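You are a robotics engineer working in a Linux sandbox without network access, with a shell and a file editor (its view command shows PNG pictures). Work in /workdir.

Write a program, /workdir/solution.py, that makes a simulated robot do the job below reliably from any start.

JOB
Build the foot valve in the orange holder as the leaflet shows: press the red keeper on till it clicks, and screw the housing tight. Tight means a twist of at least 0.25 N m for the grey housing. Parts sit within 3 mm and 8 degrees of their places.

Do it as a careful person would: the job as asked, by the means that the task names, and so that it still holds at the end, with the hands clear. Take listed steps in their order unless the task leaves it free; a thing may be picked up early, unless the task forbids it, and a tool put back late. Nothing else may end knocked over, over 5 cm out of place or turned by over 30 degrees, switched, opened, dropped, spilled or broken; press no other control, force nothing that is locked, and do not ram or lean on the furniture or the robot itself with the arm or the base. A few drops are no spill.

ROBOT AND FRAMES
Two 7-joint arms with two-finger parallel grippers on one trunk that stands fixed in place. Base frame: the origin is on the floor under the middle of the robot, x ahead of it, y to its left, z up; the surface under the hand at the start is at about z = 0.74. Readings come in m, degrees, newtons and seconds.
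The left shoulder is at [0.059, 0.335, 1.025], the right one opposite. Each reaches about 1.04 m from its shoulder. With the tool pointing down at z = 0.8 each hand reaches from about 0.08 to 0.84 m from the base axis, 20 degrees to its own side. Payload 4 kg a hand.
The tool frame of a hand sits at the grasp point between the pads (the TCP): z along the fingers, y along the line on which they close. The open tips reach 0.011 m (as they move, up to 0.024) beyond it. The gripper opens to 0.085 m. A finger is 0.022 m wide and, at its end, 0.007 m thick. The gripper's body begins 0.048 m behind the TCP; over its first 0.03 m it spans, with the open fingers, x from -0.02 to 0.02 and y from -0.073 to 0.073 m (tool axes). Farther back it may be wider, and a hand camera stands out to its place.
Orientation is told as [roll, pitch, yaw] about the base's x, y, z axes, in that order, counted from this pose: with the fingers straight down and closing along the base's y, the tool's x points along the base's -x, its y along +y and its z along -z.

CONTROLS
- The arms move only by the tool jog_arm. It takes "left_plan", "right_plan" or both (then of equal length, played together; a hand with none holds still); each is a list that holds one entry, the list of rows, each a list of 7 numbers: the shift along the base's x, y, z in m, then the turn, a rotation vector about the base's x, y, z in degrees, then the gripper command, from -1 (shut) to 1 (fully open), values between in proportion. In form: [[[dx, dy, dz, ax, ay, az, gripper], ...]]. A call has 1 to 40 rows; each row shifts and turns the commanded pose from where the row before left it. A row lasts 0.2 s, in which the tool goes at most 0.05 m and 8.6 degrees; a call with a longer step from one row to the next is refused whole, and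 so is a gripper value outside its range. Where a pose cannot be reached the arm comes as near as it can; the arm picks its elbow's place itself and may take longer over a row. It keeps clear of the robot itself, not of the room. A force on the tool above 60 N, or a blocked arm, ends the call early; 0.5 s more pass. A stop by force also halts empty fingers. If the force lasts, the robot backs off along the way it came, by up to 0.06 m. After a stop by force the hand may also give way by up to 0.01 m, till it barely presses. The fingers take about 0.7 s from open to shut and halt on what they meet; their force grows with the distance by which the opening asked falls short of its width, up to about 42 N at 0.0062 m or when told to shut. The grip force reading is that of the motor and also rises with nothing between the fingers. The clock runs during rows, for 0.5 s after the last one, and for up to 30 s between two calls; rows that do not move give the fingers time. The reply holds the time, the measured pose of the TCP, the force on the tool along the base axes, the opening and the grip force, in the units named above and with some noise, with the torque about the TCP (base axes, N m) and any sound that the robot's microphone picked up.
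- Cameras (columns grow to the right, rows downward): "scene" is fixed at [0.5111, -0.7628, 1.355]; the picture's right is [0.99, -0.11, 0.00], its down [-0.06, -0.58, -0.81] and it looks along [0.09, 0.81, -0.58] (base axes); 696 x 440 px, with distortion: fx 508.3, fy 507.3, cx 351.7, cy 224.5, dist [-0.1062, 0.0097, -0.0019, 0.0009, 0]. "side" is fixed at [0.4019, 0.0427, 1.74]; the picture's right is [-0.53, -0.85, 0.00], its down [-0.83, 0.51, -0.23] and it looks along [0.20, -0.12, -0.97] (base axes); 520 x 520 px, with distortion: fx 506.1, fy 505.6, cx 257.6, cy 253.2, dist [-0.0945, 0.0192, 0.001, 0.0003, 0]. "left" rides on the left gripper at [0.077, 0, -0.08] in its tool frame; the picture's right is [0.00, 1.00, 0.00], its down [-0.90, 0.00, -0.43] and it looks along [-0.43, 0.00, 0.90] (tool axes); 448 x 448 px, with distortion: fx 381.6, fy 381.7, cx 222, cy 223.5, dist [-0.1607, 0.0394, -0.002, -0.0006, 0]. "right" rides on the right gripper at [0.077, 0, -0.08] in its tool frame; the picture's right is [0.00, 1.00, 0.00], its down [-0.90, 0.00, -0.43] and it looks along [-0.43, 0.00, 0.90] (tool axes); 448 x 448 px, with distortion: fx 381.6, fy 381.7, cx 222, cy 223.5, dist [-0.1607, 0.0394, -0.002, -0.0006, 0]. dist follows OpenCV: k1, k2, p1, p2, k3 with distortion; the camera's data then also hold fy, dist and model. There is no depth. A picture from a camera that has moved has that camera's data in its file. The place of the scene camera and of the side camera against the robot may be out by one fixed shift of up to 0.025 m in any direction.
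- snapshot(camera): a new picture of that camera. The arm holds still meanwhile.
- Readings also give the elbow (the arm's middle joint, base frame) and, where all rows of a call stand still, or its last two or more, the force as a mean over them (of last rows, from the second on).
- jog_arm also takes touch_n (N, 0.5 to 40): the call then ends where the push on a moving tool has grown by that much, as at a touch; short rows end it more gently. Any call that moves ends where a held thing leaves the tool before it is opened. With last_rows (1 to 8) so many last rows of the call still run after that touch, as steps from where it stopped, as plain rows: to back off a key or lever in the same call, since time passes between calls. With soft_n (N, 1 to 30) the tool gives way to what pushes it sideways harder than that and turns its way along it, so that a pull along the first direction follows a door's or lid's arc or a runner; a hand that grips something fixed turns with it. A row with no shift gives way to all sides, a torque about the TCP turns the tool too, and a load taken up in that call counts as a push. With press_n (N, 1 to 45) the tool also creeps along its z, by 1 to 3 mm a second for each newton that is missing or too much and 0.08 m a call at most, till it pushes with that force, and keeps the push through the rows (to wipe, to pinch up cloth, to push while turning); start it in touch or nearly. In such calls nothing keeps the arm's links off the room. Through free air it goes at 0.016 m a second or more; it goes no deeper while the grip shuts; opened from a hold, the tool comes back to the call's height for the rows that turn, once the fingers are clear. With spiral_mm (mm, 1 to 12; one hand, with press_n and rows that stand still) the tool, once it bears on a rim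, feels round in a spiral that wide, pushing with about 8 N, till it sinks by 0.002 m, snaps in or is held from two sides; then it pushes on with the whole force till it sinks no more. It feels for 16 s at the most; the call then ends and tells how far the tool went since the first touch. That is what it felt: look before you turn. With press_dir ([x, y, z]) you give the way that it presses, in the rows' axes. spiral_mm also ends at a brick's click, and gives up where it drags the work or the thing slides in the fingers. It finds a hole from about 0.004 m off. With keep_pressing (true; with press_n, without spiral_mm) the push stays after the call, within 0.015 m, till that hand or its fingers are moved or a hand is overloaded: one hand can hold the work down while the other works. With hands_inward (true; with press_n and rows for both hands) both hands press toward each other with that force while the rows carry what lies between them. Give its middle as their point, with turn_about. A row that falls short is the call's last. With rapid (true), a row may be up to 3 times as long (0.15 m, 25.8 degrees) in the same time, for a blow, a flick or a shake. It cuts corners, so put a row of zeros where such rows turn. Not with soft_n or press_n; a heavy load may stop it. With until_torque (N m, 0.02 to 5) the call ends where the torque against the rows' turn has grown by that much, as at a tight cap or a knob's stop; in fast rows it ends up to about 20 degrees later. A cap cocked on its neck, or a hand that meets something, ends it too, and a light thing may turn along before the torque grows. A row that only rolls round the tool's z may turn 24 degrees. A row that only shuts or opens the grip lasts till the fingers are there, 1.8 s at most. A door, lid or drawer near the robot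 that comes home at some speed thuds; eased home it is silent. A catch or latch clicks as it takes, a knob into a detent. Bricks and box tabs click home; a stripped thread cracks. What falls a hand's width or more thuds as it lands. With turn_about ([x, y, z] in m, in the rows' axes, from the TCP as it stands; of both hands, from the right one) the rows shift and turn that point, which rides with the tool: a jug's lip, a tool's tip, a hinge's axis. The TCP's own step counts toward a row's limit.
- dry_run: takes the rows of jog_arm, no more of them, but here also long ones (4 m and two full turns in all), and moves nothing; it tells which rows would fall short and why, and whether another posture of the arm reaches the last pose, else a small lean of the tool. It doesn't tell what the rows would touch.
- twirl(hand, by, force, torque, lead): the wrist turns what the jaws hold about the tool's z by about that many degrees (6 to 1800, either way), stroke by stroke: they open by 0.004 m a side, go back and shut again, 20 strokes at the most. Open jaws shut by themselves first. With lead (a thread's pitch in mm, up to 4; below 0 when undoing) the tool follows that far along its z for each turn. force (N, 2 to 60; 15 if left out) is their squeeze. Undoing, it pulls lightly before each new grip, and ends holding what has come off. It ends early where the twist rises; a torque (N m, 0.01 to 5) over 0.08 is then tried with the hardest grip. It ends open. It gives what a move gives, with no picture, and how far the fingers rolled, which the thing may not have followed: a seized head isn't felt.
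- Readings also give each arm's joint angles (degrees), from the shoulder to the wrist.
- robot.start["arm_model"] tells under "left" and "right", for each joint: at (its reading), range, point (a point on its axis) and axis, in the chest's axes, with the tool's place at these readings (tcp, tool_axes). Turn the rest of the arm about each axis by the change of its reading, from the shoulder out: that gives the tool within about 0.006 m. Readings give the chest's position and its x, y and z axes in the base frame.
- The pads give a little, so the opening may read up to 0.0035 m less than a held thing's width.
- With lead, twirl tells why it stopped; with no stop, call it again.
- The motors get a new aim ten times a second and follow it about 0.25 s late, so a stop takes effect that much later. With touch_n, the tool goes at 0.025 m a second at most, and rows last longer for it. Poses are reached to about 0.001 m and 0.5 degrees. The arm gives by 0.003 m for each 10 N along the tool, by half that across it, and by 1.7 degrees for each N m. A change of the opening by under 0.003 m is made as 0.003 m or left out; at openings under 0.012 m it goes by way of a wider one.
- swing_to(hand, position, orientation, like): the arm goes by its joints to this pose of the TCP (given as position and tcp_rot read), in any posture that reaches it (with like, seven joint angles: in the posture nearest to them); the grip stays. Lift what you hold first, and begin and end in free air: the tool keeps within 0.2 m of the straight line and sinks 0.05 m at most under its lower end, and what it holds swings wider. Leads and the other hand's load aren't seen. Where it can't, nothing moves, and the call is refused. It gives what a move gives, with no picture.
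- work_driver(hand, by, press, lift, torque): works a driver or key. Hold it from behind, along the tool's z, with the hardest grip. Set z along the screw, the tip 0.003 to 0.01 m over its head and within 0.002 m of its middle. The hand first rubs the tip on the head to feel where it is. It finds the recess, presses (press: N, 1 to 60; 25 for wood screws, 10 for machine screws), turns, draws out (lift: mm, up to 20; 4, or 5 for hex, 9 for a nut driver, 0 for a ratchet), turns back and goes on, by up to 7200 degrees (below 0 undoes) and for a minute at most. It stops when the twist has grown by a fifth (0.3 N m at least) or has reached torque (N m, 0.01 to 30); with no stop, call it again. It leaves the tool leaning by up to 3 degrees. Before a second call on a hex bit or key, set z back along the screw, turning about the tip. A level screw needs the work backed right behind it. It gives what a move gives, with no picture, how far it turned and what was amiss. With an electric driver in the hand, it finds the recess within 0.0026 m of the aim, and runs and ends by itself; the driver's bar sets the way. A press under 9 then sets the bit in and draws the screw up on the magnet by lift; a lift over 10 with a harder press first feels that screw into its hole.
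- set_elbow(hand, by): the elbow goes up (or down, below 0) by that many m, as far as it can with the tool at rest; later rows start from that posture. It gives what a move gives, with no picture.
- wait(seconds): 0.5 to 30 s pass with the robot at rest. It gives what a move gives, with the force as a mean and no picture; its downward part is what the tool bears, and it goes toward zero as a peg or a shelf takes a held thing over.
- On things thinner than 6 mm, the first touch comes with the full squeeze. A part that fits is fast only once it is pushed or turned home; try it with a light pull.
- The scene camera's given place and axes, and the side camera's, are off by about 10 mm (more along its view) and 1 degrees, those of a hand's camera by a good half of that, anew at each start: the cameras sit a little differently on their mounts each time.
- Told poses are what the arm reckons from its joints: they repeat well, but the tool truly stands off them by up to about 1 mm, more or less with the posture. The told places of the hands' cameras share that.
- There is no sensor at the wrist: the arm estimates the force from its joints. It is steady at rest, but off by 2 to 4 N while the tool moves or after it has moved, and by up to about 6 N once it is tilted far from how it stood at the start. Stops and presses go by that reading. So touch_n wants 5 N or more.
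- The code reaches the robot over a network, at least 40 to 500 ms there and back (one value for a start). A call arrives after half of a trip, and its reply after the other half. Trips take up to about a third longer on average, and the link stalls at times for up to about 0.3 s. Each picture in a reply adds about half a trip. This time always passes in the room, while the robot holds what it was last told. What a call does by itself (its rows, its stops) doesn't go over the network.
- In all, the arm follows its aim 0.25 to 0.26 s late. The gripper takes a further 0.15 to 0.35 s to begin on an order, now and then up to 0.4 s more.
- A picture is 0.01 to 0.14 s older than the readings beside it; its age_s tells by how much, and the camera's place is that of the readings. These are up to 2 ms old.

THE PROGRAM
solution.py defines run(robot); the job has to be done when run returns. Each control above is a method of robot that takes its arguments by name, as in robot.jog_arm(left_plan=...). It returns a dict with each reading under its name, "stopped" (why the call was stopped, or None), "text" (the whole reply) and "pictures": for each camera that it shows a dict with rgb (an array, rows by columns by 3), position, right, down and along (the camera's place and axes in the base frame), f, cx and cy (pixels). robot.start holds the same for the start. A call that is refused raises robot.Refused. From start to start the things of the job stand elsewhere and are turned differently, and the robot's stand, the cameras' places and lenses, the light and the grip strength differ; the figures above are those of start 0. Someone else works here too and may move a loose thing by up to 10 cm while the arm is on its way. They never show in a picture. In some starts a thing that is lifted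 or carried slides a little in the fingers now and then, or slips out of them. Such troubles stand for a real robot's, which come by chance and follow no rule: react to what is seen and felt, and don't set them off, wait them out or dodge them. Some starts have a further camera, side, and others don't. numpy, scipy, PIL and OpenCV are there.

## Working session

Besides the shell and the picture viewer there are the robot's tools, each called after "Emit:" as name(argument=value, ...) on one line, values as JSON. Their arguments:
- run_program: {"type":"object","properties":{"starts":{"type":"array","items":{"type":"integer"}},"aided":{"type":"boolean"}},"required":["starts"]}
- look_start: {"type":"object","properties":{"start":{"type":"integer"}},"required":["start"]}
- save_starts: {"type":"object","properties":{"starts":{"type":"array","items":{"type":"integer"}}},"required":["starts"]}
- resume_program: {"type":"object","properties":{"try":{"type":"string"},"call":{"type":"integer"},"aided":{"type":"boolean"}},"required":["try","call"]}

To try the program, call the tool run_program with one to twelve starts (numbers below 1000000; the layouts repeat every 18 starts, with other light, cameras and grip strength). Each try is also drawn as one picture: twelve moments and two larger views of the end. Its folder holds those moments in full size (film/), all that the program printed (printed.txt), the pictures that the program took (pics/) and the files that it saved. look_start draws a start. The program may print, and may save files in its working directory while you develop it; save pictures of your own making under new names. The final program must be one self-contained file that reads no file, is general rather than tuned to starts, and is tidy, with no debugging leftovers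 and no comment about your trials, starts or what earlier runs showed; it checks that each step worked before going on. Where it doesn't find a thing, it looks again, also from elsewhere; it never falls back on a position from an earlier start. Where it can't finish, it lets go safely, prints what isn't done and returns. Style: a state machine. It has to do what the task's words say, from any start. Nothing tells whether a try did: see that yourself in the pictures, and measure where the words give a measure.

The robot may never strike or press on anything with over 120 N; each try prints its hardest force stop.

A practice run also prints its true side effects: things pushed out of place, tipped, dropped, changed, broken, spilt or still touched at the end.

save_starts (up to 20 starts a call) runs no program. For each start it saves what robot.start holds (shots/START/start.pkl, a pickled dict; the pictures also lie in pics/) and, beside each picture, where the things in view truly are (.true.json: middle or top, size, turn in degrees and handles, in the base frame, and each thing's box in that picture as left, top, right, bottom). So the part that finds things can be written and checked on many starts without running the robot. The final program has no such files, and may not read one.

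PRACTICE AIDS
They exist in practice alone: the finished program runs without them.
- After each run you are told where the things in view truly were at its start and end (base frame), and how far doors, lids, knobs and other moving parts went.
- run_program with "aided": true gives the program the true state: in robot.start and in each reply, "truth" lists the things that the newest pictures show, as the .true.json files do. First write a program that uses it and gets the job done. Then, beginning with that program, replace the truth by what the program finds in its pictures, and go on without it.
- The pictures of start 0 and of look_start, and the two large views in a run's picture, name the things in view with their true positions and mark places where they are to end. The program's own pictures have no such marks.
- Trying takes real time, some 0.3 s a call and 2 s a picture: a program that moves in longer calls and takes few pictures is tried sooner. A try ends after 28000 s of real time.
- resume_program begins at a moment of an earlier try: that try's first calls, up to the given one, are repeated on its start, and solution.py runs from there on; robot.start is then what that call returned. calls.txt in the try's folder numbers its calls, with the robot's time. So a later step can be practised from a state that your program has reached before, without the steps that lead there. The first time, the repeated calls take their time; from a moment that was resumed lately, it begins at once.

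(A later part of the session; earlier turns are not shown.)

View /workdir/runs/029_start11/film.png

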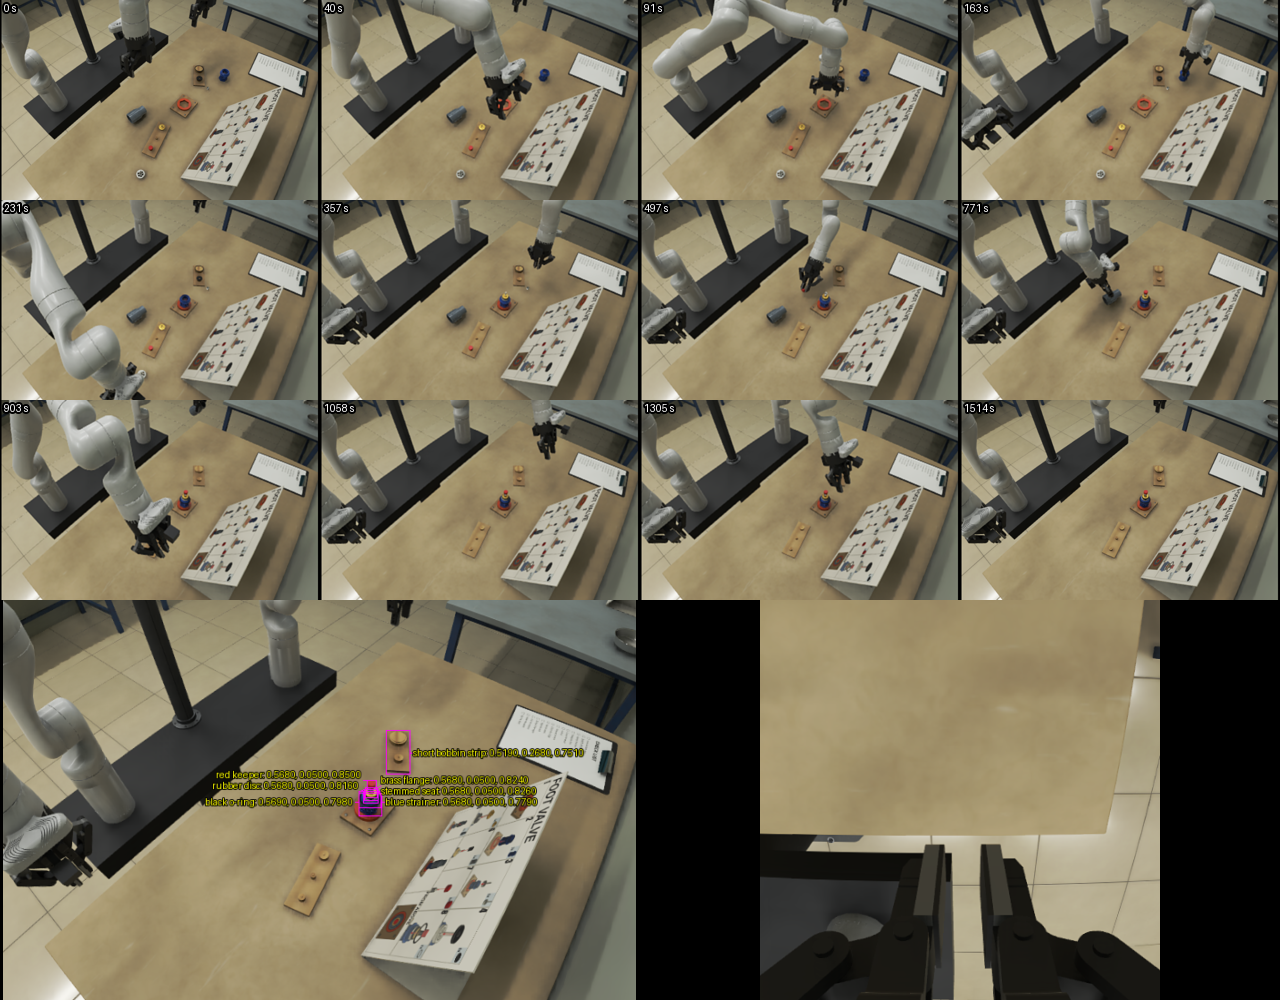

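```bash
cd /workdir && wc -l dev/p*.py dev/hooks.py dev/cfg.py && cat dev/mk.sh dev/cfg.py && cat dev/p0_head.py dev/p1_shapes.py
```

```text
   88 dev/p0_head.py
  163 dev/p1_shapes.py
   99 dev/p2_vision.py
  358 dev/p3_fit.py
  205 dev/p4_hand.py
  290 dev/p5_plan.py
  448 dev/p6_job.py
  109 dev/hooks.py
    1 dev/cfg.py
 1761 total
#!/bin/sh
cd /workdir; if [ "$1" = final ]; then cat dev/p[0-9]*.py > solution.py; else cat dev/p[0-9]*.py dev/hooks.py dev/cfg.py > solution.py; fi; python -c "import solution" && rm -rf __pycache__
DROPS0={n:1.0 for n in ('strainer','seat','disc','flange','spring','keeper','o-ring','housing')}; SEED=0
"""Build the foot valve in the orange holder, in the order of the leaflet."""
import copy
import functools
import itertools
import math
from enum import Enum, auto
from typing import NamedTuple

import cv2
import numpy as np
from scipy.spatial.transform import Rotation

MM = 0.001
TABLE = 0.74
X, Y, UP = np.eye(3)
POINTING_DOWN = np.diag([-1.0, 1.0, -1.0])


# ---------------------------------------------------------------- geometry

def unit(v):
    return v / np.maximum(np.linalg.norm(v, axis=-1, keepdims=True), 1e-12)


def turn(axis, degrees=1.0):
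    """The rotation matrix for the rotation vector axis * degrees."""
    return cv2.Rodrigues(np.asarray(axis, float) * math.radians(degrees))[0]


def rotvec(matrix):
    return Rotation.from_matrix(matrix).as_rotvec(degrees=True)


def cross(a, b):
    return np.array([a[1] * b[2] - a[2] * b[1], a[2] * b[0] - a[0] * b[2], a[0] * b[1] - a[1] * b[0]])


def angle(a, b):
    return math.degrees(math.atan2(math.hypot(*cross(a, b)), a @ b))


def heading(v):
    return math.degrees(math.atan2(v[1], v[0]))


def wrap(degrees, period=360):
    return (degrees + period / 2) % period - period / 2


def align(a, b):
    """The smallest rotation that takes the direction a to the direction b."""
    axis = cross(a, b)
    return turn(unit(axis) if np.linalg.norm(axis) > 1e-9 else X, angle(a, b))


class Pose:
    """A place p and axes R. Poses compose with @ and map points when called."""

    def __init__(self, p, R=np.eye(3)):
        self.p, self.R = np.array(p, float), R

    def __call__(self, points):
        return points @ self.R.T + self.p

    def __matmul__(self, other):
        return Pose(self(other.p), self.R @ other.R)

    @property
    def axis(self):
        return self.R[:, 2]

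    def inverse(self):
        return Pose(-self.R.T @ self.p, self.R.T)

    def moved(self, shift, spin=(0, 0, 0)):
        return Pose(self.p + shift, turn(spin) @ self.R)


def tool_pose(position, yaw=0.0, lean=0.0, bank=0.0):
    """A tool that leans its fingers away from its camera's side; without bank it closes level."""
    return Pose(position, turn(UP, yaw) @ turn(X, bank) @ turn(Y, -lean) @ POINTING_DOWN)


def fingertip(opening):
    """How far the tips reach beyond the TCP: the fingers swing on links as they close."""
    return math.sqrt(0.0575 ** 2 - (opening / 2 - 0.0055) ** 2) - 0.033


# ---------------------------------------------------------------- the parts' shapes

class Shape:
    """A turned solid. Its section is a loop of (radius, height[, is hexagonal]) in mm."""

    def __init__(self, section):
        corners = np.array([(*corner, 0)[:3] for corner in section], float) * [MM, MM, 1]
        self.section = corners
        self.radius, self.height = corners[:, 0].max(), corners[:, 1].max()
        self.bulk = math.hypot(self.radius, self.height / 2)
        loop = np.vstack([
            np.linspace(a, b, math.ceil(np.hypot(*(b - a)[:2]) / (2.5 * MM)), endpoint=False)
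            for a, b in zip(corners, np.roll(corners, -1, 0))])
        around = np.linspace(0, 2 * np.pi, 72 if self.radius > 10 * MM else 36, endpoint=False)
        radii = loop[:, :1] * (1 + loop[:, 2:] * self._hex_bulge(around))
        mesh = np.dstack([radii * np.cos(around), radii * np.sin(around), loop[:, 1:2] + 0 * radii])
        ahead, beside = np.roll(mesh, -1, 0), np.roll(mesh, -1, 1)
        across = np.roll(ahead, -1, 1)
        normals = np.cross(beside - ahead, across - mesh)
        area = np.linalg.norm(normals, axis=2) / 2
        normals = unit(normals)
        chosen = np.searchsorted(np.cumsum(area), np.linspace(0.001, 0.999, 500) * area.sum())
        self.skin = ((mesh + ahead + beside + across) / 4).reshape(-1, 3)[chosen]
        self.skin_normals = normals.reshape(-1, 3)[chosen]
        ends = np.vstack([beside, ahead]).reshape(-1, 3)
        starts = np.vstack([mesh, mesh]).reshape(-1, 3)
        sides = np.stack([np.vstack([normals, normals]).reshape(-1, 3),
                          np.vstack([np.roll(normals, 1, 0), np.roll(normals, 1, 1)]).reshape(-1, 3)])
        length = np.linalg.norm(ends - starts, axis=1)
        real = (length > 1e-5) & (np.linalg.norm(sides, axis=2).min(0) > 0.5)
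        self.middles, self.tangents = ((starts + ends) / 2)[real], unit(ends - starts)[real]
        self.lengths, self.sides = length[real], sides[:, real]
        self.outward = unit(self.sides.sum(0))
        self.creased = (self.sides[0] * self.sides[1]).sum(1) < 0.8

    @staticmethod
    def _hex_bulge(around):
        return 1 / np.cos(around % (np.pi / 3) - np.pi / 6) - 1

    def middle(self, pose):
        return pose(UP * self.height / 2)

    def lowest(self, pose):
        lean = math.hypot(*pose.axis[:2])
        return pose.p[2] + (self.section[:, 1] * pose.axis[2] - self.section[:, 0] * lean).min()

    def resting(self, place, level, tilt=0.0, azimuth=0.0):
        """The pose with its middle over the place, tipped toward the azimuth, on a surface at the level."""
        pose = Pose(np.zeros(3), turn(UP, azimuth) @ turn(Y, tilt))
        return pose.moved([*(place - self.middle(pose))[:2], level - self.lowest(pose)])

    def nudged(self, pose, shift, spin=(0, 0, 0)):
        """The pose shifted, and turned about the shape's middle."""
        offset = self.middle(pose) - pose.p
        return pose.moved(shift + offset - turn(spin) @ offset, spin)

    def contains(self, points):
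        radius, z = np.hypot(points[..., 0], points[..., 1]), points[..., 2]
        bulge = self._hex_bulge(np.arctan2(points[..., 1], points[..., 0]))
        inside = np.zeros(z.shape, bool)
        for (r0, z0, hex0), (r1, z1, hex1) in zip(self.section, np.roll(self.section, -1, 0)):
            if z0 != z1:
                wall = (r0 + (r1 - r0) * (z - z0) / (z1 - z0)) * (1 + hex0 * hex1 * bulge)
                inside ^= ((z0 > z) != (z1 > z)) & (radius < wall)
        return inside

    def blocks(self, points, directions):
        """Whether the rays from the points pass through the solid."""
        nearest = ((UP * self.height / 2 - points) * directions).sum(1, keepdims=True)
        first, last = np.maximum(nearest - self.bulk, 0), np.maximum(nearest + self.bulk, 0)
        steps = first + (last - first) * np.linspace(0.01, 1, 30) ** 1.3
        return self.contains(points[:, None] + directions[:, None] * steps[..., None]).any(1)

    def edges(self, eye):
        """The edges seen from the eye, and which of them border on the background."""
        sight = unit(eye - self.middles)
        facing = (self.sides * sight).sum(2) > 0
        grazing = facing[0] != facing[1]
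        index = np.flatnonzero(grazing | (self.creased & facing[0]))
        lifted = self.middles[index] + 0.3 * MM * self.outward[index]
        seen = ~self.blocks(lifted, sight[index])
        index, lifted = index[seen], lifted[seen]
        return index, grazing[index] & ~self.blocks(lifted, -sight[index])


def ring_section(radius, wall):
    around = np.radians(np.arange(-90, 270, 30))
    return [(radius + wall * math.cos(a), wall + wall * math.sin(a)) for a in around]


class Grip(NamedTuple):
    """A way to hold a part across its axis, in mm and degrees."""
    width: float
    height: float                 # of the spot that is held, over the part's bottom
    depth: float = 7              # how far the fingertips should go past that spot
    lean: float = 180             # how far they may lean from the axis when the part is fitted; -1: not at all
    aside: float = 0              # how far the spot is off the axis
    light: bool = False           # the part gives way, and must be squeezed very little


class Fit(NamedTuple):
    """Where a part goes: on what, and the heights of its bottom over the holder's floor, in mm."""
    base: 'Part'
    entry: float                  # it meets the base
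    engaged: float                # it may be let go
    home: float


class Part(NamedTuple):
    """A part: how it looks and rests, how to hold it and where it goes."""
    name: str
    colour: str
    shape: Shape
    rests: tuple = ((0, 0),)      # the tilts at which it lies still, each with how far from it it falls to it
    grips: tuple = ()
    fit: Fit = None
    keyed: bool = False

    @property
    def reversible(self):
        return self in (DISC, SPRING, O_RING)


HOLDER = Part(
    'holder', 'orange', Shape([(20.5, 0, 1), (33.7, 0), (33.7, 9.7), (21.3, 9.8, 1), (20.5, 9, 1)]), keyed=True)
STRAINER = Part(
    'strainer', 'blue',
    Shape([(0, 0), (20, 0, 1), (20, 11, 1), (19.9, 11), (19.9, 41.5), (25.5, 41.5), (25.5, 45.5),
           (20.3, 45.5), (20.3, 57.5), (17.5, 57.5), (17.5, 51.5), (14, 51.5), (14, 11), (0, 11)]),
    ((0, 18), (82, 25), (180, 10)), (Grip(40.6, 55, 8, lean=30), Grip(51, 43.5, lean=0), Grip(39.8, 24, lean=-1)),
    Fit(HOLDER, 10, 3, 0), keyed=True)
SEAT = Part(
    'seat', 'white', Shape([(0, 0), (16.8, 0), (16.8, 11), (3, 11), (3, 46.7), (2, 47.7), (0, 47.7)]),
    ((0, 45), (90, 3), (111, 25)), (Grip(6, 35, 8), Grip(33.6, 5.5, lean=-1)), Fit(STRAINER, 58, 54.5, 52))
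DISC = Part(
    'disc', 'black', Shape([(3.4, 0), (16, 0), (16, 4.3), (3.4, 4.3)]),
    ((0, 50),), (Grip(32, 3.3, 5.3, lean=20),), Fit(SEAT, 100, 80, 64))
FLANGE = Part(
    'flange', 'brass', Shape([(3.5, 0), (13.9, 0), (13.9, 3), (6.9, 3), (6.9, 10), (3.5, 10)]),
    ((0, 63), (135, 35), (180, 10)), (Grip(13.8, 8.8, 5, lean=20), Grip(27.8, 1.5, 5, lean=45)),
    Fit(SEAT, 100, 85, 69))
SPRING = Part(
    'spring', 'steel', Shape([(4.9, 0), (6, 0), (6, 14.5), (4.9, 14.5)]),
    ((0, 15), (90, 30)), (Grip(12, 8, 5),), Fit(SEAT, 100, 90, 79))
KEEPER = Part(
    'keeper', 'red', Shape([(3.2, 0), (8.9, 0), (8.9, 9.5), (0, 9.5), (0, 7), (3.2, 7)]),
    ((0, 40), (90, 12), (180, 30)), (Grip(17.8, 5.5, 6.5),), Fit(SEAT, 100, 98, 96))
O_RING = Part(
    'o-ring', 'black', Shape(ring_section(22.9, 1.9)),
    ((0, 10),), (Grip(49.6, 1.9, 10.9, lean=15, light=True), Grip(6.6, 1.9, 4, lean=-1, aside=21.5)),
    Fit(STRAINER, 58, 62, 46))
HOUSING = Part(
    'housing', 'grey',
    Shape([(21.7, 0), (26.1, 0), (26.1, 48.5), (19, 60.5), (19, 84.7), (16, 84.7), (16, 60), (21.7, 48)]),
    ((0, 8), (90, 15), (180, 5)), (Grip(38, 73, 10, lean=0), Grip(52.2, 34, lean=-1)), Fit(STRAINER, 58, 60, 49))
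PARTS = (STRAINER, SEAT, DISC, FLANGE, SPRING, KEEPER, O_RING, HOUSING)

PLATE, PLATE_TOP, SCREWS = np.array([0.09, 0.11]), TABLE + 10 * MM, np.array([0.035, 0.045])
STRIPS = {(DISC, O_RING): np.array([0.15, 0.06]), (FLANGE, KEEPER): np.array([0.165, 0.06])}
STRIP_TOP, BOBBIN_TOP = TABLE + 8 * MM, TABLE + 19 * MM
LEAFLET_LEAN, LEAFLET_WIDTH = math.radians(35), 0.42
```

```bash
cd /workdir && cat dev/p4_hand.py dev/p5_plan.py
```

```text
# ---------------------------------------------------------------- the arms

OPEN = 0.085
UPPER_ARM, FOREARM, WRIST = 0.42, 0.315, 0.3095
NEAREST, FARTHEST, ACROSS = 0.29, 0.724, 0.57      # how far the wrist may be from the shoulder
EASY_POSTURE = [-10, 25, -40, 85, 15, 80, 0]
STILL = [0.0] * 6


class Setback(Exception):
    """A step has not worked out."""


class Slipped(Setback):
    """The held part has left the fingers."""


def hand_boxes(closed, opened):
    """The room that a hand takes as it goes between two openings: boxes in tool axes, for y >= 0."""
    inner, outer, tip = closed / 2, opened / 2, fingertip(closed)
    return np.array([
        ([-0.011, inner, -0.020], [0.011, outer + 0.008, tip]),
        ([-0.011, inner, -0.020], [0.011, outer + 0.014, tip - 0.004]),
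        ([-0.020, inner, -0.050], [0.020, outer + 0.028, tip - 0.032]),
        ([-0.023, -1.000, -0.080], [0.023, 0.076, -0.046]),
        ([-0.050, -1.000, -0.360], [0.050, 0.055, -0.075]),
        ([-0.078, -1.000, -0.135], [0.000, 0.030, -0.088]),
        ([0.000, -1.000, -0.200], [0.108, 0.030, -0.066])])


def corners(boxes):
    """For each of a hand's boxes, its corners on both sides and those in the middle."""
    return np.array([list(itertools.product(xs, (-ys[1], 0, ys[1]), zs)) for xs, ys, zs in boxes.transpose(0, 2, 1)])


def gaps(boxes, points):
    """For each of a hand's boxes, the distance to the nearest of the points (in tool axes)."""
    points = np.c_[points[:, 0], np.abs(points[:, 1]), points[:, 2]][:, None]
    outside = np.maximum(np.maximum(boxes[:, 0] - points, points - boxes[:, 1]), 0)
    return np.linalg.norm(outside, axis=2).min(0, initial=1.0)


class Hand:
    """One arm with its gripper and camera. It keeps track of the pose that it was last told."""

    def __init__(self, robot, name):
        self.robot, self.name, self.mount = robot, name, CAMERA_MOUNT
        chest = Pose(robot.start['chest position'], np.array(robot.start['chest axes']).T)
        self.shoulder = chest(np.array(robot.start['arm_model'][name]['point'][1]))
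        self.side = np.sign(self.shoulder[1])
        self.home = tool_pose([0.36, self.side * 0.48, 1.0], 180)
        self.asked, self.heard, self.failed = OPEN, '', []
        self.read(robot.start, fresh=True)

    def read(self, reply, fresh=False):
        name = self.name
        axes = Rotation.from_euler('xyz', reply[name + '_tcp_rot'], degrees=True).as_matrix()
        self.tool = Pose(reply[name + '_position'], axes @ POINTING_DOWN)
        self.opening, self.squeeze = reply[name + '_grip_width'], reply[name + '_finger_force']
        self.force, self.roll = np.array(reply[name + '_ft_force']), reply[name + '_joint angles'][6]
        self.heard += reply.get('heard') or ''
        if fresh:
            self.aim, self.readings = self.tool, 1
        if 'left the tool' in (reply.get('stopped') or ''):
            raise Slipped('it slipped from the fingers')
        return reply

    def look(self):
        picture = self.robot.snapshot(camera=self.name)['pictures'][self.name]
        return View(picture, self.tool, self.opening, self.mount)

    def angles(self, pose, roll=0.0):
        """A pose's yaw, lean and bank, the yaw counted the way round that the wrist can go."""
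        about = heading(pose.p - self.shoulder) + 180 - self.side * roll
        yaw = about + wrap(heading(pose.R[:, 1]) - 90 - about)
        return np.array([yaw, heading(-pose.R[2, ::-2]), 90 - angle(pose.R[:, 1], UP)])

    def strain(self, pose):
        """How near the pose takes the arm, elbow up, to its limits; from 1 on it is out of reach."""
        span = pose.p - WRIST * pose.axis - self.shoulder
        length = np.linalg.norm(span)
        if not NEAREST < length < FARTHEST or self.side * span[1] < -ACROSS:
            return math.inf
        slant = math.acos((length ** 2 + FOREARM ** 2 - UPPER_ARM ** 2) / (2 * length * FOREARM))
        elbow_hinge = cross(UP, span) / math.hypot(*span[:2])
        forearm = (math.cos(slant) * span + math.sin(slant) * cross(elbow_hinge, span)) / length
        wrist_hinge = cross(forearm, pose.axis)
        return max((length - 0.5) / (FARTHEST - 0.5), (0.5 - length) / (0.5 - NEAREST),
                   angle(wrist_hinge, elbow_hinge) / 105, abs(angle(forearm, pose.axis) - 68) / 46,
                   angle(wrist_hinge, -pose.R[:, 1]) / 182)

    def effort(self, pose):
        """A cost for working at a pose and just over it; infinite where that is out of reach."""
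        strain = max(self.strain(pose), self.strain(pose.moved(0.06 * UP)))
        return math.inf if strain > 0.985 else 4 * max(strain - 0.85, 0) + angle(pose.axis, -UP) / 25

    def reluctance(self, pose):
        """A cost for the turn from where the hand is to the pose, and for each like pose that has failed."""
        failures = sum(np.linalg.norm(pose.p - other.p) < 0.04 and np.trace(pose.R @ other.R.T) > 2.8
                       for other in self.failed)
        return np.abs(self.angles(pose) - self.angles(self.aim, self.roll)).max() / 500 + 2 * failures

    def within_reach(self, pose):
        """The pose, shifted level toward the shoulder or away from it as far as the arm needs."""
        span = pose.p - WRIST * pose.axis - self.shoulder
        least, most = (math.sqrt(max(length ** 2 - span[2] ** 2, 0)) for length in (NEAREST, FARTHEST))
        flat = span * [1, 1, 0]
        return pose.moved(unit(flat) * np.clip(np.linalg.norm(flat), max(least, 0.15), most) - flat)

    def route(self, goal, aloft, step):
        """Poses that lead to the goal: up, across through the free air that aloft(pose) gives, and down.

        The tool straightens up while it turns far, or the wrist would flip over.
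        """
        start, first, last = self.aim.p, self.angles(self.aim, self.roll), self.angles(goal)
        count = math.ceil(max(np.abs(last - first).max() / 7, np.linalg.norm(goal.p - start) / step / 0.9, 1))
        poses = []
        for share in np.linspace(0, 1, count + 1):
            place, turned = start + share * (goal.p - start), first + share * (last - first)
            place[2] = min(place[2], max(start[2], goal.p[2] - 2 * (1 - share) * count * step))
            turned[1] *= 1 - min(1, min(share, 1 - share) * abs(last[0] - first[0]) / 50)
            poses.append(aloft(tool_pose(place, *turned)))
        heights = [max(pose.p[2] for pose in poses[max(k - 1, 0):k + 2]) for k in range(count + 1)]
        return [self.within_reach(Pose([*pose.p[:2], z], pose.R)) for pose, z in zip(poses, heights)] + [goal]

    def rows(self, poses, step, turning=8):
        rows = []
        for a, b in zip([self.aim] + poses, poses):
            shift, spin = b.p - a.p, rotvec(b.R @ a.R.T)
            count = math.ceil(max(np.linalg.norm(shift) / step, np.linalg.norm(spin) / turning) - 1e-6)
            rows += [[*(shift / max(count, 1)), *(spin / max(count, 1))]] * count
        return rows

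    def plan(self, rows):
        grip = float(np.clip(2 * self.asked / OPEN - 1, -1, 1))
        return {self.name + '_plan': [[[*map(float, row), grip] for row in rows]]}

    def hindrance(self, poses):
        """What the robot says against going through the poses, or '' where it can do so."""
        text = self.robot.dry_run(**self.plan(self.rows(poses[:-2:4] + poses[-2:], 1, 180) or [STILL]))['text']
        return text if 'fall short' in text else ''

    def jog(self, rows, **options):
        """Play the rows; the reply tells whether they were stopped."""
        for first in range(0, len(rows), 40):
            batch = rows[first:first + 40]
            reply = self.robot.jog_arm(**self.plan(batch), **options)
            self.read(reply, fresh=bool(reply['stopped']) or 'press_n' in options)
            if reply['stopped'] or 'press_n' in options:
                break
            for row in batch:
                self.aim = self.aim.moved(row[:3], row[3:])
        return reply

    def follow(self, poses, step=0.035):
        """Go through the poses; each reading at their end makes the commanded pose better known."""
        stopped = self.jog(self.rows(poses, step) + [STILL])['stopped']
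        miss, twist = self.tool.p - self.aim.p, rotvec(self.tool.R @ self.aim.R.T)
        if stopped or np.linalg.norm(miss) > 4 * MM or np.linalg.norm(twist) > 3:
            self.aim, self.readings = self.tool, 1
            raise Setback(f'the {self.name} arm was held up')
        self.readings += 1
        share = max(0.15, 1 / self.readings)
        self.aim = self.aim.moved(share * miss, share * twist)

    def rise(self, height, step=0.02):
        self.follow([self.within_reach(self.aim.moved(UP * height))], step)

    def sink(self, depth, step=3 * MM):
        """Go straight down by that much, slowly. True where a touch has ended the move."""
        return bool(self.jog(self.rows([self.aim.moved(-UP * depth)], step) + [STILL], touch_n=7)['stopped'])

    def back_off(self):
        """Rise out of a press, in which the arm has given way, and take the pose anew."""
        self.read(self.jog([[0, 0, 5 * MM, 0, 0, 0]] * 6 + [STILL]), fresh=True)

    def swing(self, goal):
        """Go by the joints, through free air, to an easy posture at the goal."""
        orientation = Rotation.from_matrix(goal.R @ POINTING_DOWN).as_euler('xyz', degrees=True)
        self.read(self.robot.swing_to(hand=self.name, position=goal.p.tolist(),
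                                      orientation=orientation.tolist(), like=EASY_POSTURE), fresh=True)

    def grip(self, opening):
        self.asked = min(opening, OPEN)
        self.jog([STILL] * 4)

    def ease_grip(self):
        """Find the opening at which the fingers only just hold a soft part. False if there is none."""
        touching = self.opening
        asked = touching - 0.4 * MM
        for _ in range(14):
            self.grip(touching + 4 * MM)
            self.grip(asked)
            if 0.3 <= self.squeeze <= 0.9:
                return True
            asked += math.copysign(0.1 * MM, self.squeeze - 0.6)
        return False

    def twirl(self, degrees, pitch, torque):
        """Turn the held part along its thread. True where the torque has ended the turn."""
        reply = self.robot.twirl(hand=self.name, by=degrees, force=25, torque=torque,
                                 lead=math.copysign(pitch, degrees))
        return 'rose to the torque' in (self.read(reply, fresh=True)['stopped'] or '')


# ---------------------------------------------------------------- the bench

LIKELY, SURE = 0.55, 0.7          # ratings from which a part is taken to be where it is sought
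LAST_RESORT = 40
OFFSETS = (0, -4.5, 4.5, -7.5, 7.5)   # mm from the middle of the pads at which a part may be held


def lattice(size, step):
    """Points all over a level rectangle that is centred on the origin."""
    lines = [np.linspace(-side / 2, side / 2, math.ceil(side / step) + 1) for side in size]
    return np.array(list(itertools.product(*lines, [0.0])))


def on_bobbin(part, pose):
    return abs(pose.p[2] - BOBBIN_TOP) < 1.5 * MM and pose.axis[2] > 0.99 and any(part in pair for pair in STRIPS)


class Bench:
    """What is known to stand on the table."""

    def __init__(self):
        self.leaflet = None
        self.built, self.loose, self.strips, self.bobbins = {}, {}, {}, {}
        self.refuted = []

    def cover(self, but=None):
        return [(part, pose) for part, pose in {**self.built, **self.loose}.items() if part is not but]

    def slabs(self):
        """The holder's plate and the bobbin strips: the middle of each one's top, and its size."""
        plate = [(self.built[HOLDER], PLATE)] if self.built else []
        return plate + [(pose, STRIPS[pair]) for pair, pose in self.strips.items()]

    def ground(self, place):
        return max([TABLE] + [pose.p[2] for pose, size in self.slabs()
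                              if (np.abs(pose.inverse()(place)[:2]) < size / 2).all()])

    def note(self, part, pose):
        """Remember where a loose part is; one on a bobbin also tells where its strip is."""
        former, self.loose[part] = self.loose.get(part), pose
        if not on_bobbin(part, pose):
            return
        pair = next(pair for pair in STRIPS if part in pair)
        self.bobbins[part] = pose.p
        ends = [self.loose[other].p for other in pair if other in self.loose and on_bobbin(other, self.loose[other])]
        if len(ends) == 2 and abs(np.linalg.norm(ends[1] - ends[0]) - STRIPS[pair][0] + 0.065) < 0.02:
            self.strips[pair] = Pose([*np.mean(ends, 0)[:2], STRIP_TOP], turn(UP, heading(ends[1] - ends[0])))
        elif pair in self.strips and former and on_bobbin(part, former):
            self.strips[pair] = self.strips[pair].moved(pose.p - former.p)

    def before_leaflet(self, points):
        """How far the points stay in front of the leaflet."""
        if not self.leaflet:
            return 1.0
        x, y, z = self.leaflet.inverse()(points.reshape(-1, 3)).T
        ahead = z * math.sin(LEAFLET_LEAN) - x * math.cos(LEAFLET_LEAN)
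        return np.maximum(ahead, np.abs(y) - LEAFLET_WIDTH / 2 - 0.05).min()

    def allows(self, part, place):
        """Whether it is worth looking for the part at the place."""
        place = np.array([*place[:2], TABLE])
        if part in (SPRING, SEAT) and np.linalg.norm(
                np.abs(self.built[HOLDER].inverse()(place)[:2]) - SCREWS) < 8 * MM:
            return False
        return (0.29 < place[0] < 0.95 and abs(place[1]) < 0.62 and self.before_leaflet(place) > 3 * MM
                and all(other is not part or np.linalg.norm((at - place)[:2]) > 0.012 for other, at in self.refuted))

    def doubt(self, part, pose):
        """What tells against a resting pose: it is inside another part, tipped, in the air or far from the last."""
        middle, level = part.shape.middle(pose), part.shape.lowest(pose)
        nearest = min([1.0] + [np.hypot(*(at(other.shape.skin) - middle)[:, :2].T).min()
                               for other, at in self.cover(part)])
        if nearest < 0.4 * part.shape.radius or not self.allows(part, middle):
            return math.inf
        afloat = not on_bobbin(part, pose) and abs(level - self.ground(middle)) > MM
        moved = np.linalg.norm(part.shape.middle(self.loose.get(part, pose)) - middle)
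        return 0.04 * (pose.axis[2] < 0.9) + 0.1 * afloat + 0.15 * ramp(moved, 0.01, 0.05)

    def find(self, part, views, astray=False):
        """The pose of the part that the views bear out best, or None. One that is astray may lean on something."""
        levels = [PLATE_TOP] if part is HOLDER else [TABLE, STRIP_TOP, BOBBIN_TOP, PLATE_TOP]
        shape, cover, guesses = part.shape, self.cover(part), []
        for view in views:
            for pose in sightings(view, part, levels[::2], lambda place: self.allows(part, place), cover)[:5]:
                sight = shape.middle(pose) - view.camera.p
                guesses += [pose.moved(sight * (level - shape.lowest(pose)) / sight[2]) for level in levels]
        guesses.sort(key=lambda pose: self.doubt(part, pose) - rating(part, pose, views, cover, 1.5 * MM))
        guesses = distinct(part, guesses)
        found = [confirm(part, pose, views, cover) for pose in guesses[:8]]
        found = [(score - self.doubt(part, pose) - 0.4 * clutter(part, shape.middle(pose), views, cover), pose)
                 for score, pose in found]
        if astray:
            leaning = guesses[:2] + distinct(part, perches(part, views, cover))[:5]
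            leaning = [unconfined(part, pose, views, cover) for pose in leaning]
            found += [(score - 0.3, pose) for score, pose in leaning if self.possible(part, pose)]
        return max([(LIKELY, None)] + found, key=lambda item: item[0])[1]

    def possible(self, part, pose):
        """Whether the pose is in the area of work, and neither inside the table nor inside another part."""
        skin = pose(part.shape.skin)
        return (part.shape.lowest(pose) > TABLE - 3 * MM and self.allows(part, part.shape.middle(pose))
                and all(other.shape.contains(at.inverse()(skin)).mean() < 0.25 for other, at in self.cover(part)))

    def place_of(self, part, height):
        """The upright pose on the axis of what takes the part, so many mm over the holder's floor."""
        base, holder = self.built[part.fit.base], self.built[HOLDER]
        rise = holder.p[2] + height * MM - base.p[2]
        return Pose(base(UP * rise), turn(UP, heading(base.R[:, 0])))

    def on_valve(self, place):
        return np.linalg.norm((place - self.built[HOLDER].p)[:2]) < 8 * MM

    def obstacles(self, but):
        """Points on everything but the valve, one loose part and the bobbin under that."""
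        points = [pose(part.shape.skin) for part, pose in self.cover(but) if part is HOLDER or part in self.loose]
        points += [pose(lattice(size, 5 * MM)) for pose, size in self.slabs()]
        own = self.loose[but].p if but in self.loose and self.loose[but].p[2] > STRIP_TOP + 3 * MM else np.zeros(3)
        for pair, pose in self.strips.items():
            bobbins = pose(lattice([STRIPS[pair][0] - 0.05, 0.014], 5 * MM) + 14 * MM * UP)
            points.append(bobbins[np.linalg.norm(bobbins - own, axis=1) > 0.03])
        return np.vstack(points)

    def aloft(self, pose, load, low=False):
        """The pose, raised and drawn back till the load (points in tool axes) is clear of everything.

        A low pose only clears what is near it, so that a part which slips out has not far to fall.
        """
        points = pose(load)
        floor = np.full(len(points), TABLE + (0.04 if low else 0.08))
        for part, at in self.cover():
            near = np.hypot(*(points - part.shape.middle(at))[:, :2].T) < (part.shape.bulk + 0.035 if low else math.inf)
            floor[near] = np.maximum(floor[near], at(part.shape.skin)[:, 2].max() + 0.02)
        pose = pose.moved(UP * max(0, (floor - points[:, 2]).max()))
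        return pose.moved(-X * 1.3 * max(0, 0.015 - self.before_leaflet(pose(load))))


# ---------------------------------------------------------------- planning

class Grasp(NamedTuple):
    """A hand's hold on a part: hold is the part's pose in tool axes, opening is for letting go."""
    hand: Hand
    part: Part
    grip: Grip
    hold: Pose
    opening: float

    @property
    def lean(self):
        return angle(self.hold.axis, -UP)

    @property
    def boxes(self):
        return hand_boxes(self.grip.width * MM, self.opening)

    def tool(self, pose):
        return pose @ self.hold.inverse()


def proper_ways(part, rest):
    """(cost, grip, fingertips' pose at the spot, how far they can go past it) for the part's own grips."""
    if rest.axis[2] < 0.99:
        rest = rest @ Pose(np.zeros(3), turn(UP, heading(-rest.R[2])))
    for (rank, grip), lean, offset in itertools.product(enumerate(part.grips), range(-180, 180, 5), OFFSETS):
        tips = tool_pose(np.array([0, grip.aside, grip.height]) * MM, 0, lean) @ Pose(X * offset * MM)
        x, y, z = tips.inverse()(part.shape.middles).T / MM
        proud = (np.abs(x) < 11.5) & (np.abs(y) > grip.width / 2 + 0.8) & (np.abs(y) < grip.width / 2 + 20)
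        depth = z[proud].min(initial=grip.depth + 0.6) - 0.6
        for spin in range(0, 360, 15) if depth > 1.5 else ():
            yield 0.5 * rank + abs(offset) / 8, grip, rest @ Pose(np.zeros(3), turn(UP, spin)) @ tips, depth


def makeshift_ways(part, rest):
    """The same for taking the part anyhow, from above, only to put it somewhere else."""
    middle, skin = part.shape.middle(rest), rest(part.shape.skin)
    for yaw, lean, offset in itertools.product(range(0, 360, 15), (0, -15, 15, -30, 30), (*OFFSETS, -12, 12)):
        tips = tool_pose(middle, yaw, lean) @ Pose(X * offset * MM)
        x, y, z = tips.inverse()(skin).T
        between = y[(np.abs(x) < 11 * MM) & (z < 7 * MM)]
        if np.ptp(between) < 0.07:
            grip = Grip(round(np.ptp(between) / MM), part.shape.height / 2 / MM, lean=-1)
            yield 2 + abs(offset) / 8, grip, tips @ Pose(Y * (between.max() + between.min()) / 2), 7


class Planner:
    """Chooses how to take a part and how to put it in its place, or else down in a handier pose."""

    def __init__(self, bench, hands, part):
        self.bench, self.hands, self.part = bench, hands, part
        self.around = bench.obstacles(part)
        points = np.vstack([self.around] + [at(other.shape.skin) for other, at in bench.built.items()])
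        shadows = np.vstack([points[k::3] - UP * 0.012 * (k + 1) for k in range(3)])
        self.obstacles = np.vstack([points, shadows[shadows[:, 2] > TABLE]])

    def crowding(self, grasp, tool, ground, obstacles):
        """A cost for the hand coming near to anything but the ground under its fingertips."""
        boxes = grasp.boxes
        reach = tool(corners(boxes))
        lowest = reach[..., 2].min(1)
        near = obstacles[(obstacles[:, 2] > max(ground + MM, lowest.min() - 0.012))
                         & (np.abs(obstacles - tool.p).max(1) < 0.2)]
        fingers, body = np.split(gaps(boxes, tool.inverse()(near)), [2])
        gap = min(fingers.min(), body.min() - 4 * MM, lowest[2] - ground - 2 * MM, lowest[3:].min() - ground - 12 * MM,
                  self.bench.before_leaflet(reach) - 8 * MM, gaps(boxes[3:], grasp.hold(self.part.shape.skin)).min())
        return max(0, 8 - gap / MM) / 5 if gap > MM and lowest.min() > ground - MM else math.inf

    def best(self, grasp, options, obstacles):
        """Of the options (cost, tool pose), the one that costs least with the hand's trouble added."""
        best = math.inf, None
        for cost, tool in sorted(options, key=lambda item: item[0]):
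            cost += grasp.hand.effort(tool) + grasp.hand.reluctance(tool) if cost < best[0] else 0
            cost += self.crowding(grasp, tool, TABLE, obstacles) if cost < best[0] else 0
            best = min(best, (cost, tool), key=lambda item: item[0])
        return best

    def fitting(self, grasp):
        """The best tool pose that engages the held part in its place."""
        if grasp.lean > grasp.grip.lean + 3 or grasp.grip.lean < 0:
            return math.inf, None
        place = self.bench.place_of(self.part, self.part.fit.engaged)
        spins = range(0, 360, 60 if self.part.keyed else 15)
        return self.best(grasp, [(0, grasp.tool(place.moved(0, UP * spin))) for spin in spins], self.around)

    def free_spots(self):
        """Clear places within easy reach of a hand that also reaches the holder. The ring needs its bobbin."""
        if self.part is O_RING and O_RING in self.bench.bobbins:
            return [(0, self.bench.bobbins[O_RING] + 4 * MM * UP)]
        entry = self.bench.place_of(self.part, self.part.fit.entry + 0.9 * self.part.shape.height / MM)
        fitters = [hand for hand in self.hands if hand.effort(tool_pose(entry.p, 180)) < math.inf] or self.hands
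        spots = []
        for spot in lattice([0.24, 0.8], 0.04) + [0.53, 0, TABLE]:
            room = np.hypot(*(self.obstacles - spot)[:, :2].T).min() - self.part.shape.bulk
            if room > 0.02 and any(hand.strain(tool_pose(spot + 0.1 * UP, 180)) < 0.85 for hand in fitters):
                spots.append((20 * max(0, 0.06 - room) + np.linalg.norm(spot - entry.p), spot))
        return sorted(spots, key=lambda item: item[0])[:42:6]

    def setting_down(self, grasp):
        """The best tool pose from which the part, let go, will stand, or else lie with its top toward the robot."""
        shape, options = self.part.shape, []
        for lean, (tilt, leeway) in itertools.product(range(-60, 61, 5), self.part.rests):
            tool = tool_pose(np.zeros(3), 0, lean)
            held = tool @ grasp.hold
            off = abs(angle(held.axis, UP) - tilt)
            lowest = tool(corners(grasp.boxes))[..., 2].min(1) - np.array([0.5, 0.5, 4, 14, 14, 14, 14]) * MM
            fall = max(0, shape.lowest(held) - lowest.min())
            tumbles = off > leeway or fall > (3 * MM if shape.height > 0.05 else 12 * MM)
            if tumbles and lean:
                continue
            lay = Pose([*-shape.middle(held)[:2], fall - shape.lowest(held)]) @ tool
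            cost = fall / MM / 5 + (LAST_RESORT if tumbles else 2 * bool(tilt) + tilt / 10 + off / leeway)
            for yaw, (more, spot) in itertools.product(range(0, 360, 30), self.free_spots):
                if not tilt % 180 or abs(wrap(heading(held.axis) + yaw)) >= 89:
                    options.append((cost + more, Pose(spot, turn(UP, yaw)) @ lay))
        return self.best(grasp, options, self.obstacles)

    def grasps(self, ways, rest, ground):
        """The grasps that come of the ways to take the part and are within reach, with their costs."""
        for (cost, grip, tips, depth), margin in itertools.product(ways, (9 * MM, 4.5 * MM)):
            if tips.axis[2] > -0.7:
                continue
            opening = grip.width * MM + 2 * margin
            height = tips.p[2] - ground - np.abs(tips.R[2, :2]) @ [11 * MM, opening / 2 + 8 * MM]
            depth = min(depth, (height - (-0.3 if grip.aside else 0.7) * MM) / -tips.axis[2] / MM)
            tool = tips.moved(tips.axis * (depth * MM - fingertip(grip.width * MM)))
            overhang = math.hypot(*(tips.p - self.part.shape.middle(rest))[:2])
            cost += (grip.depth - depth) / 5 + abs(tool.R[2, 1]) * 3 + (9 - margin / MM) / 10 + overhang / 0.015
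            for hand in self.hands if depth > max(1, grip.depth - 6) else ():
                yield (cost + hand.effort(tool) + hand.reluctance(tool),
                       Grasp(hand, self.part, grip, tool.inverse() @ rest, opening))

    def pick(self):
        """The best way to take the part, with what follows from it in mind; or None."""
        part, rest = self.part, self.bench.loose[self.part]
        ground = min(self.bench.ground(part.shape.middle(rest)), part.shape.lowest(rest))
        onward, best = {}, (math.inf, None)
        for ways in (proper_ways, makeshift_ways):
            for cost, grasp in sorted(self.grasps(ways(part, rest), rest, ground), key=lambda item: item[0]):
                kind = grasp.hand, grasp.grip, *np.round(grasp.hold.axis, 1)
                if cost + onward.get(kind, 0) < best[0]:
                    cost += self.crowding(grasp, grasp.tool(rest), ground, self.obstacles)
                if cost < best[0] and kind not in onward:
                    onward[kind] = self.fitting(grasp)[0]
                    if onward[kind] == math.inf and best[0] > cost + 5:
                        onward[kind] = 5 + self.setting_down(grasp)[0]
                best = min(best, (cost + onward.get(kind, 0), grasp), key=lambda item: item[0])
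            if part is O_RING or (best[0] < LAST_RESORT and sum(len(hand.failed) for hand in self.hands) < 3):
                break
        return best[1]
```

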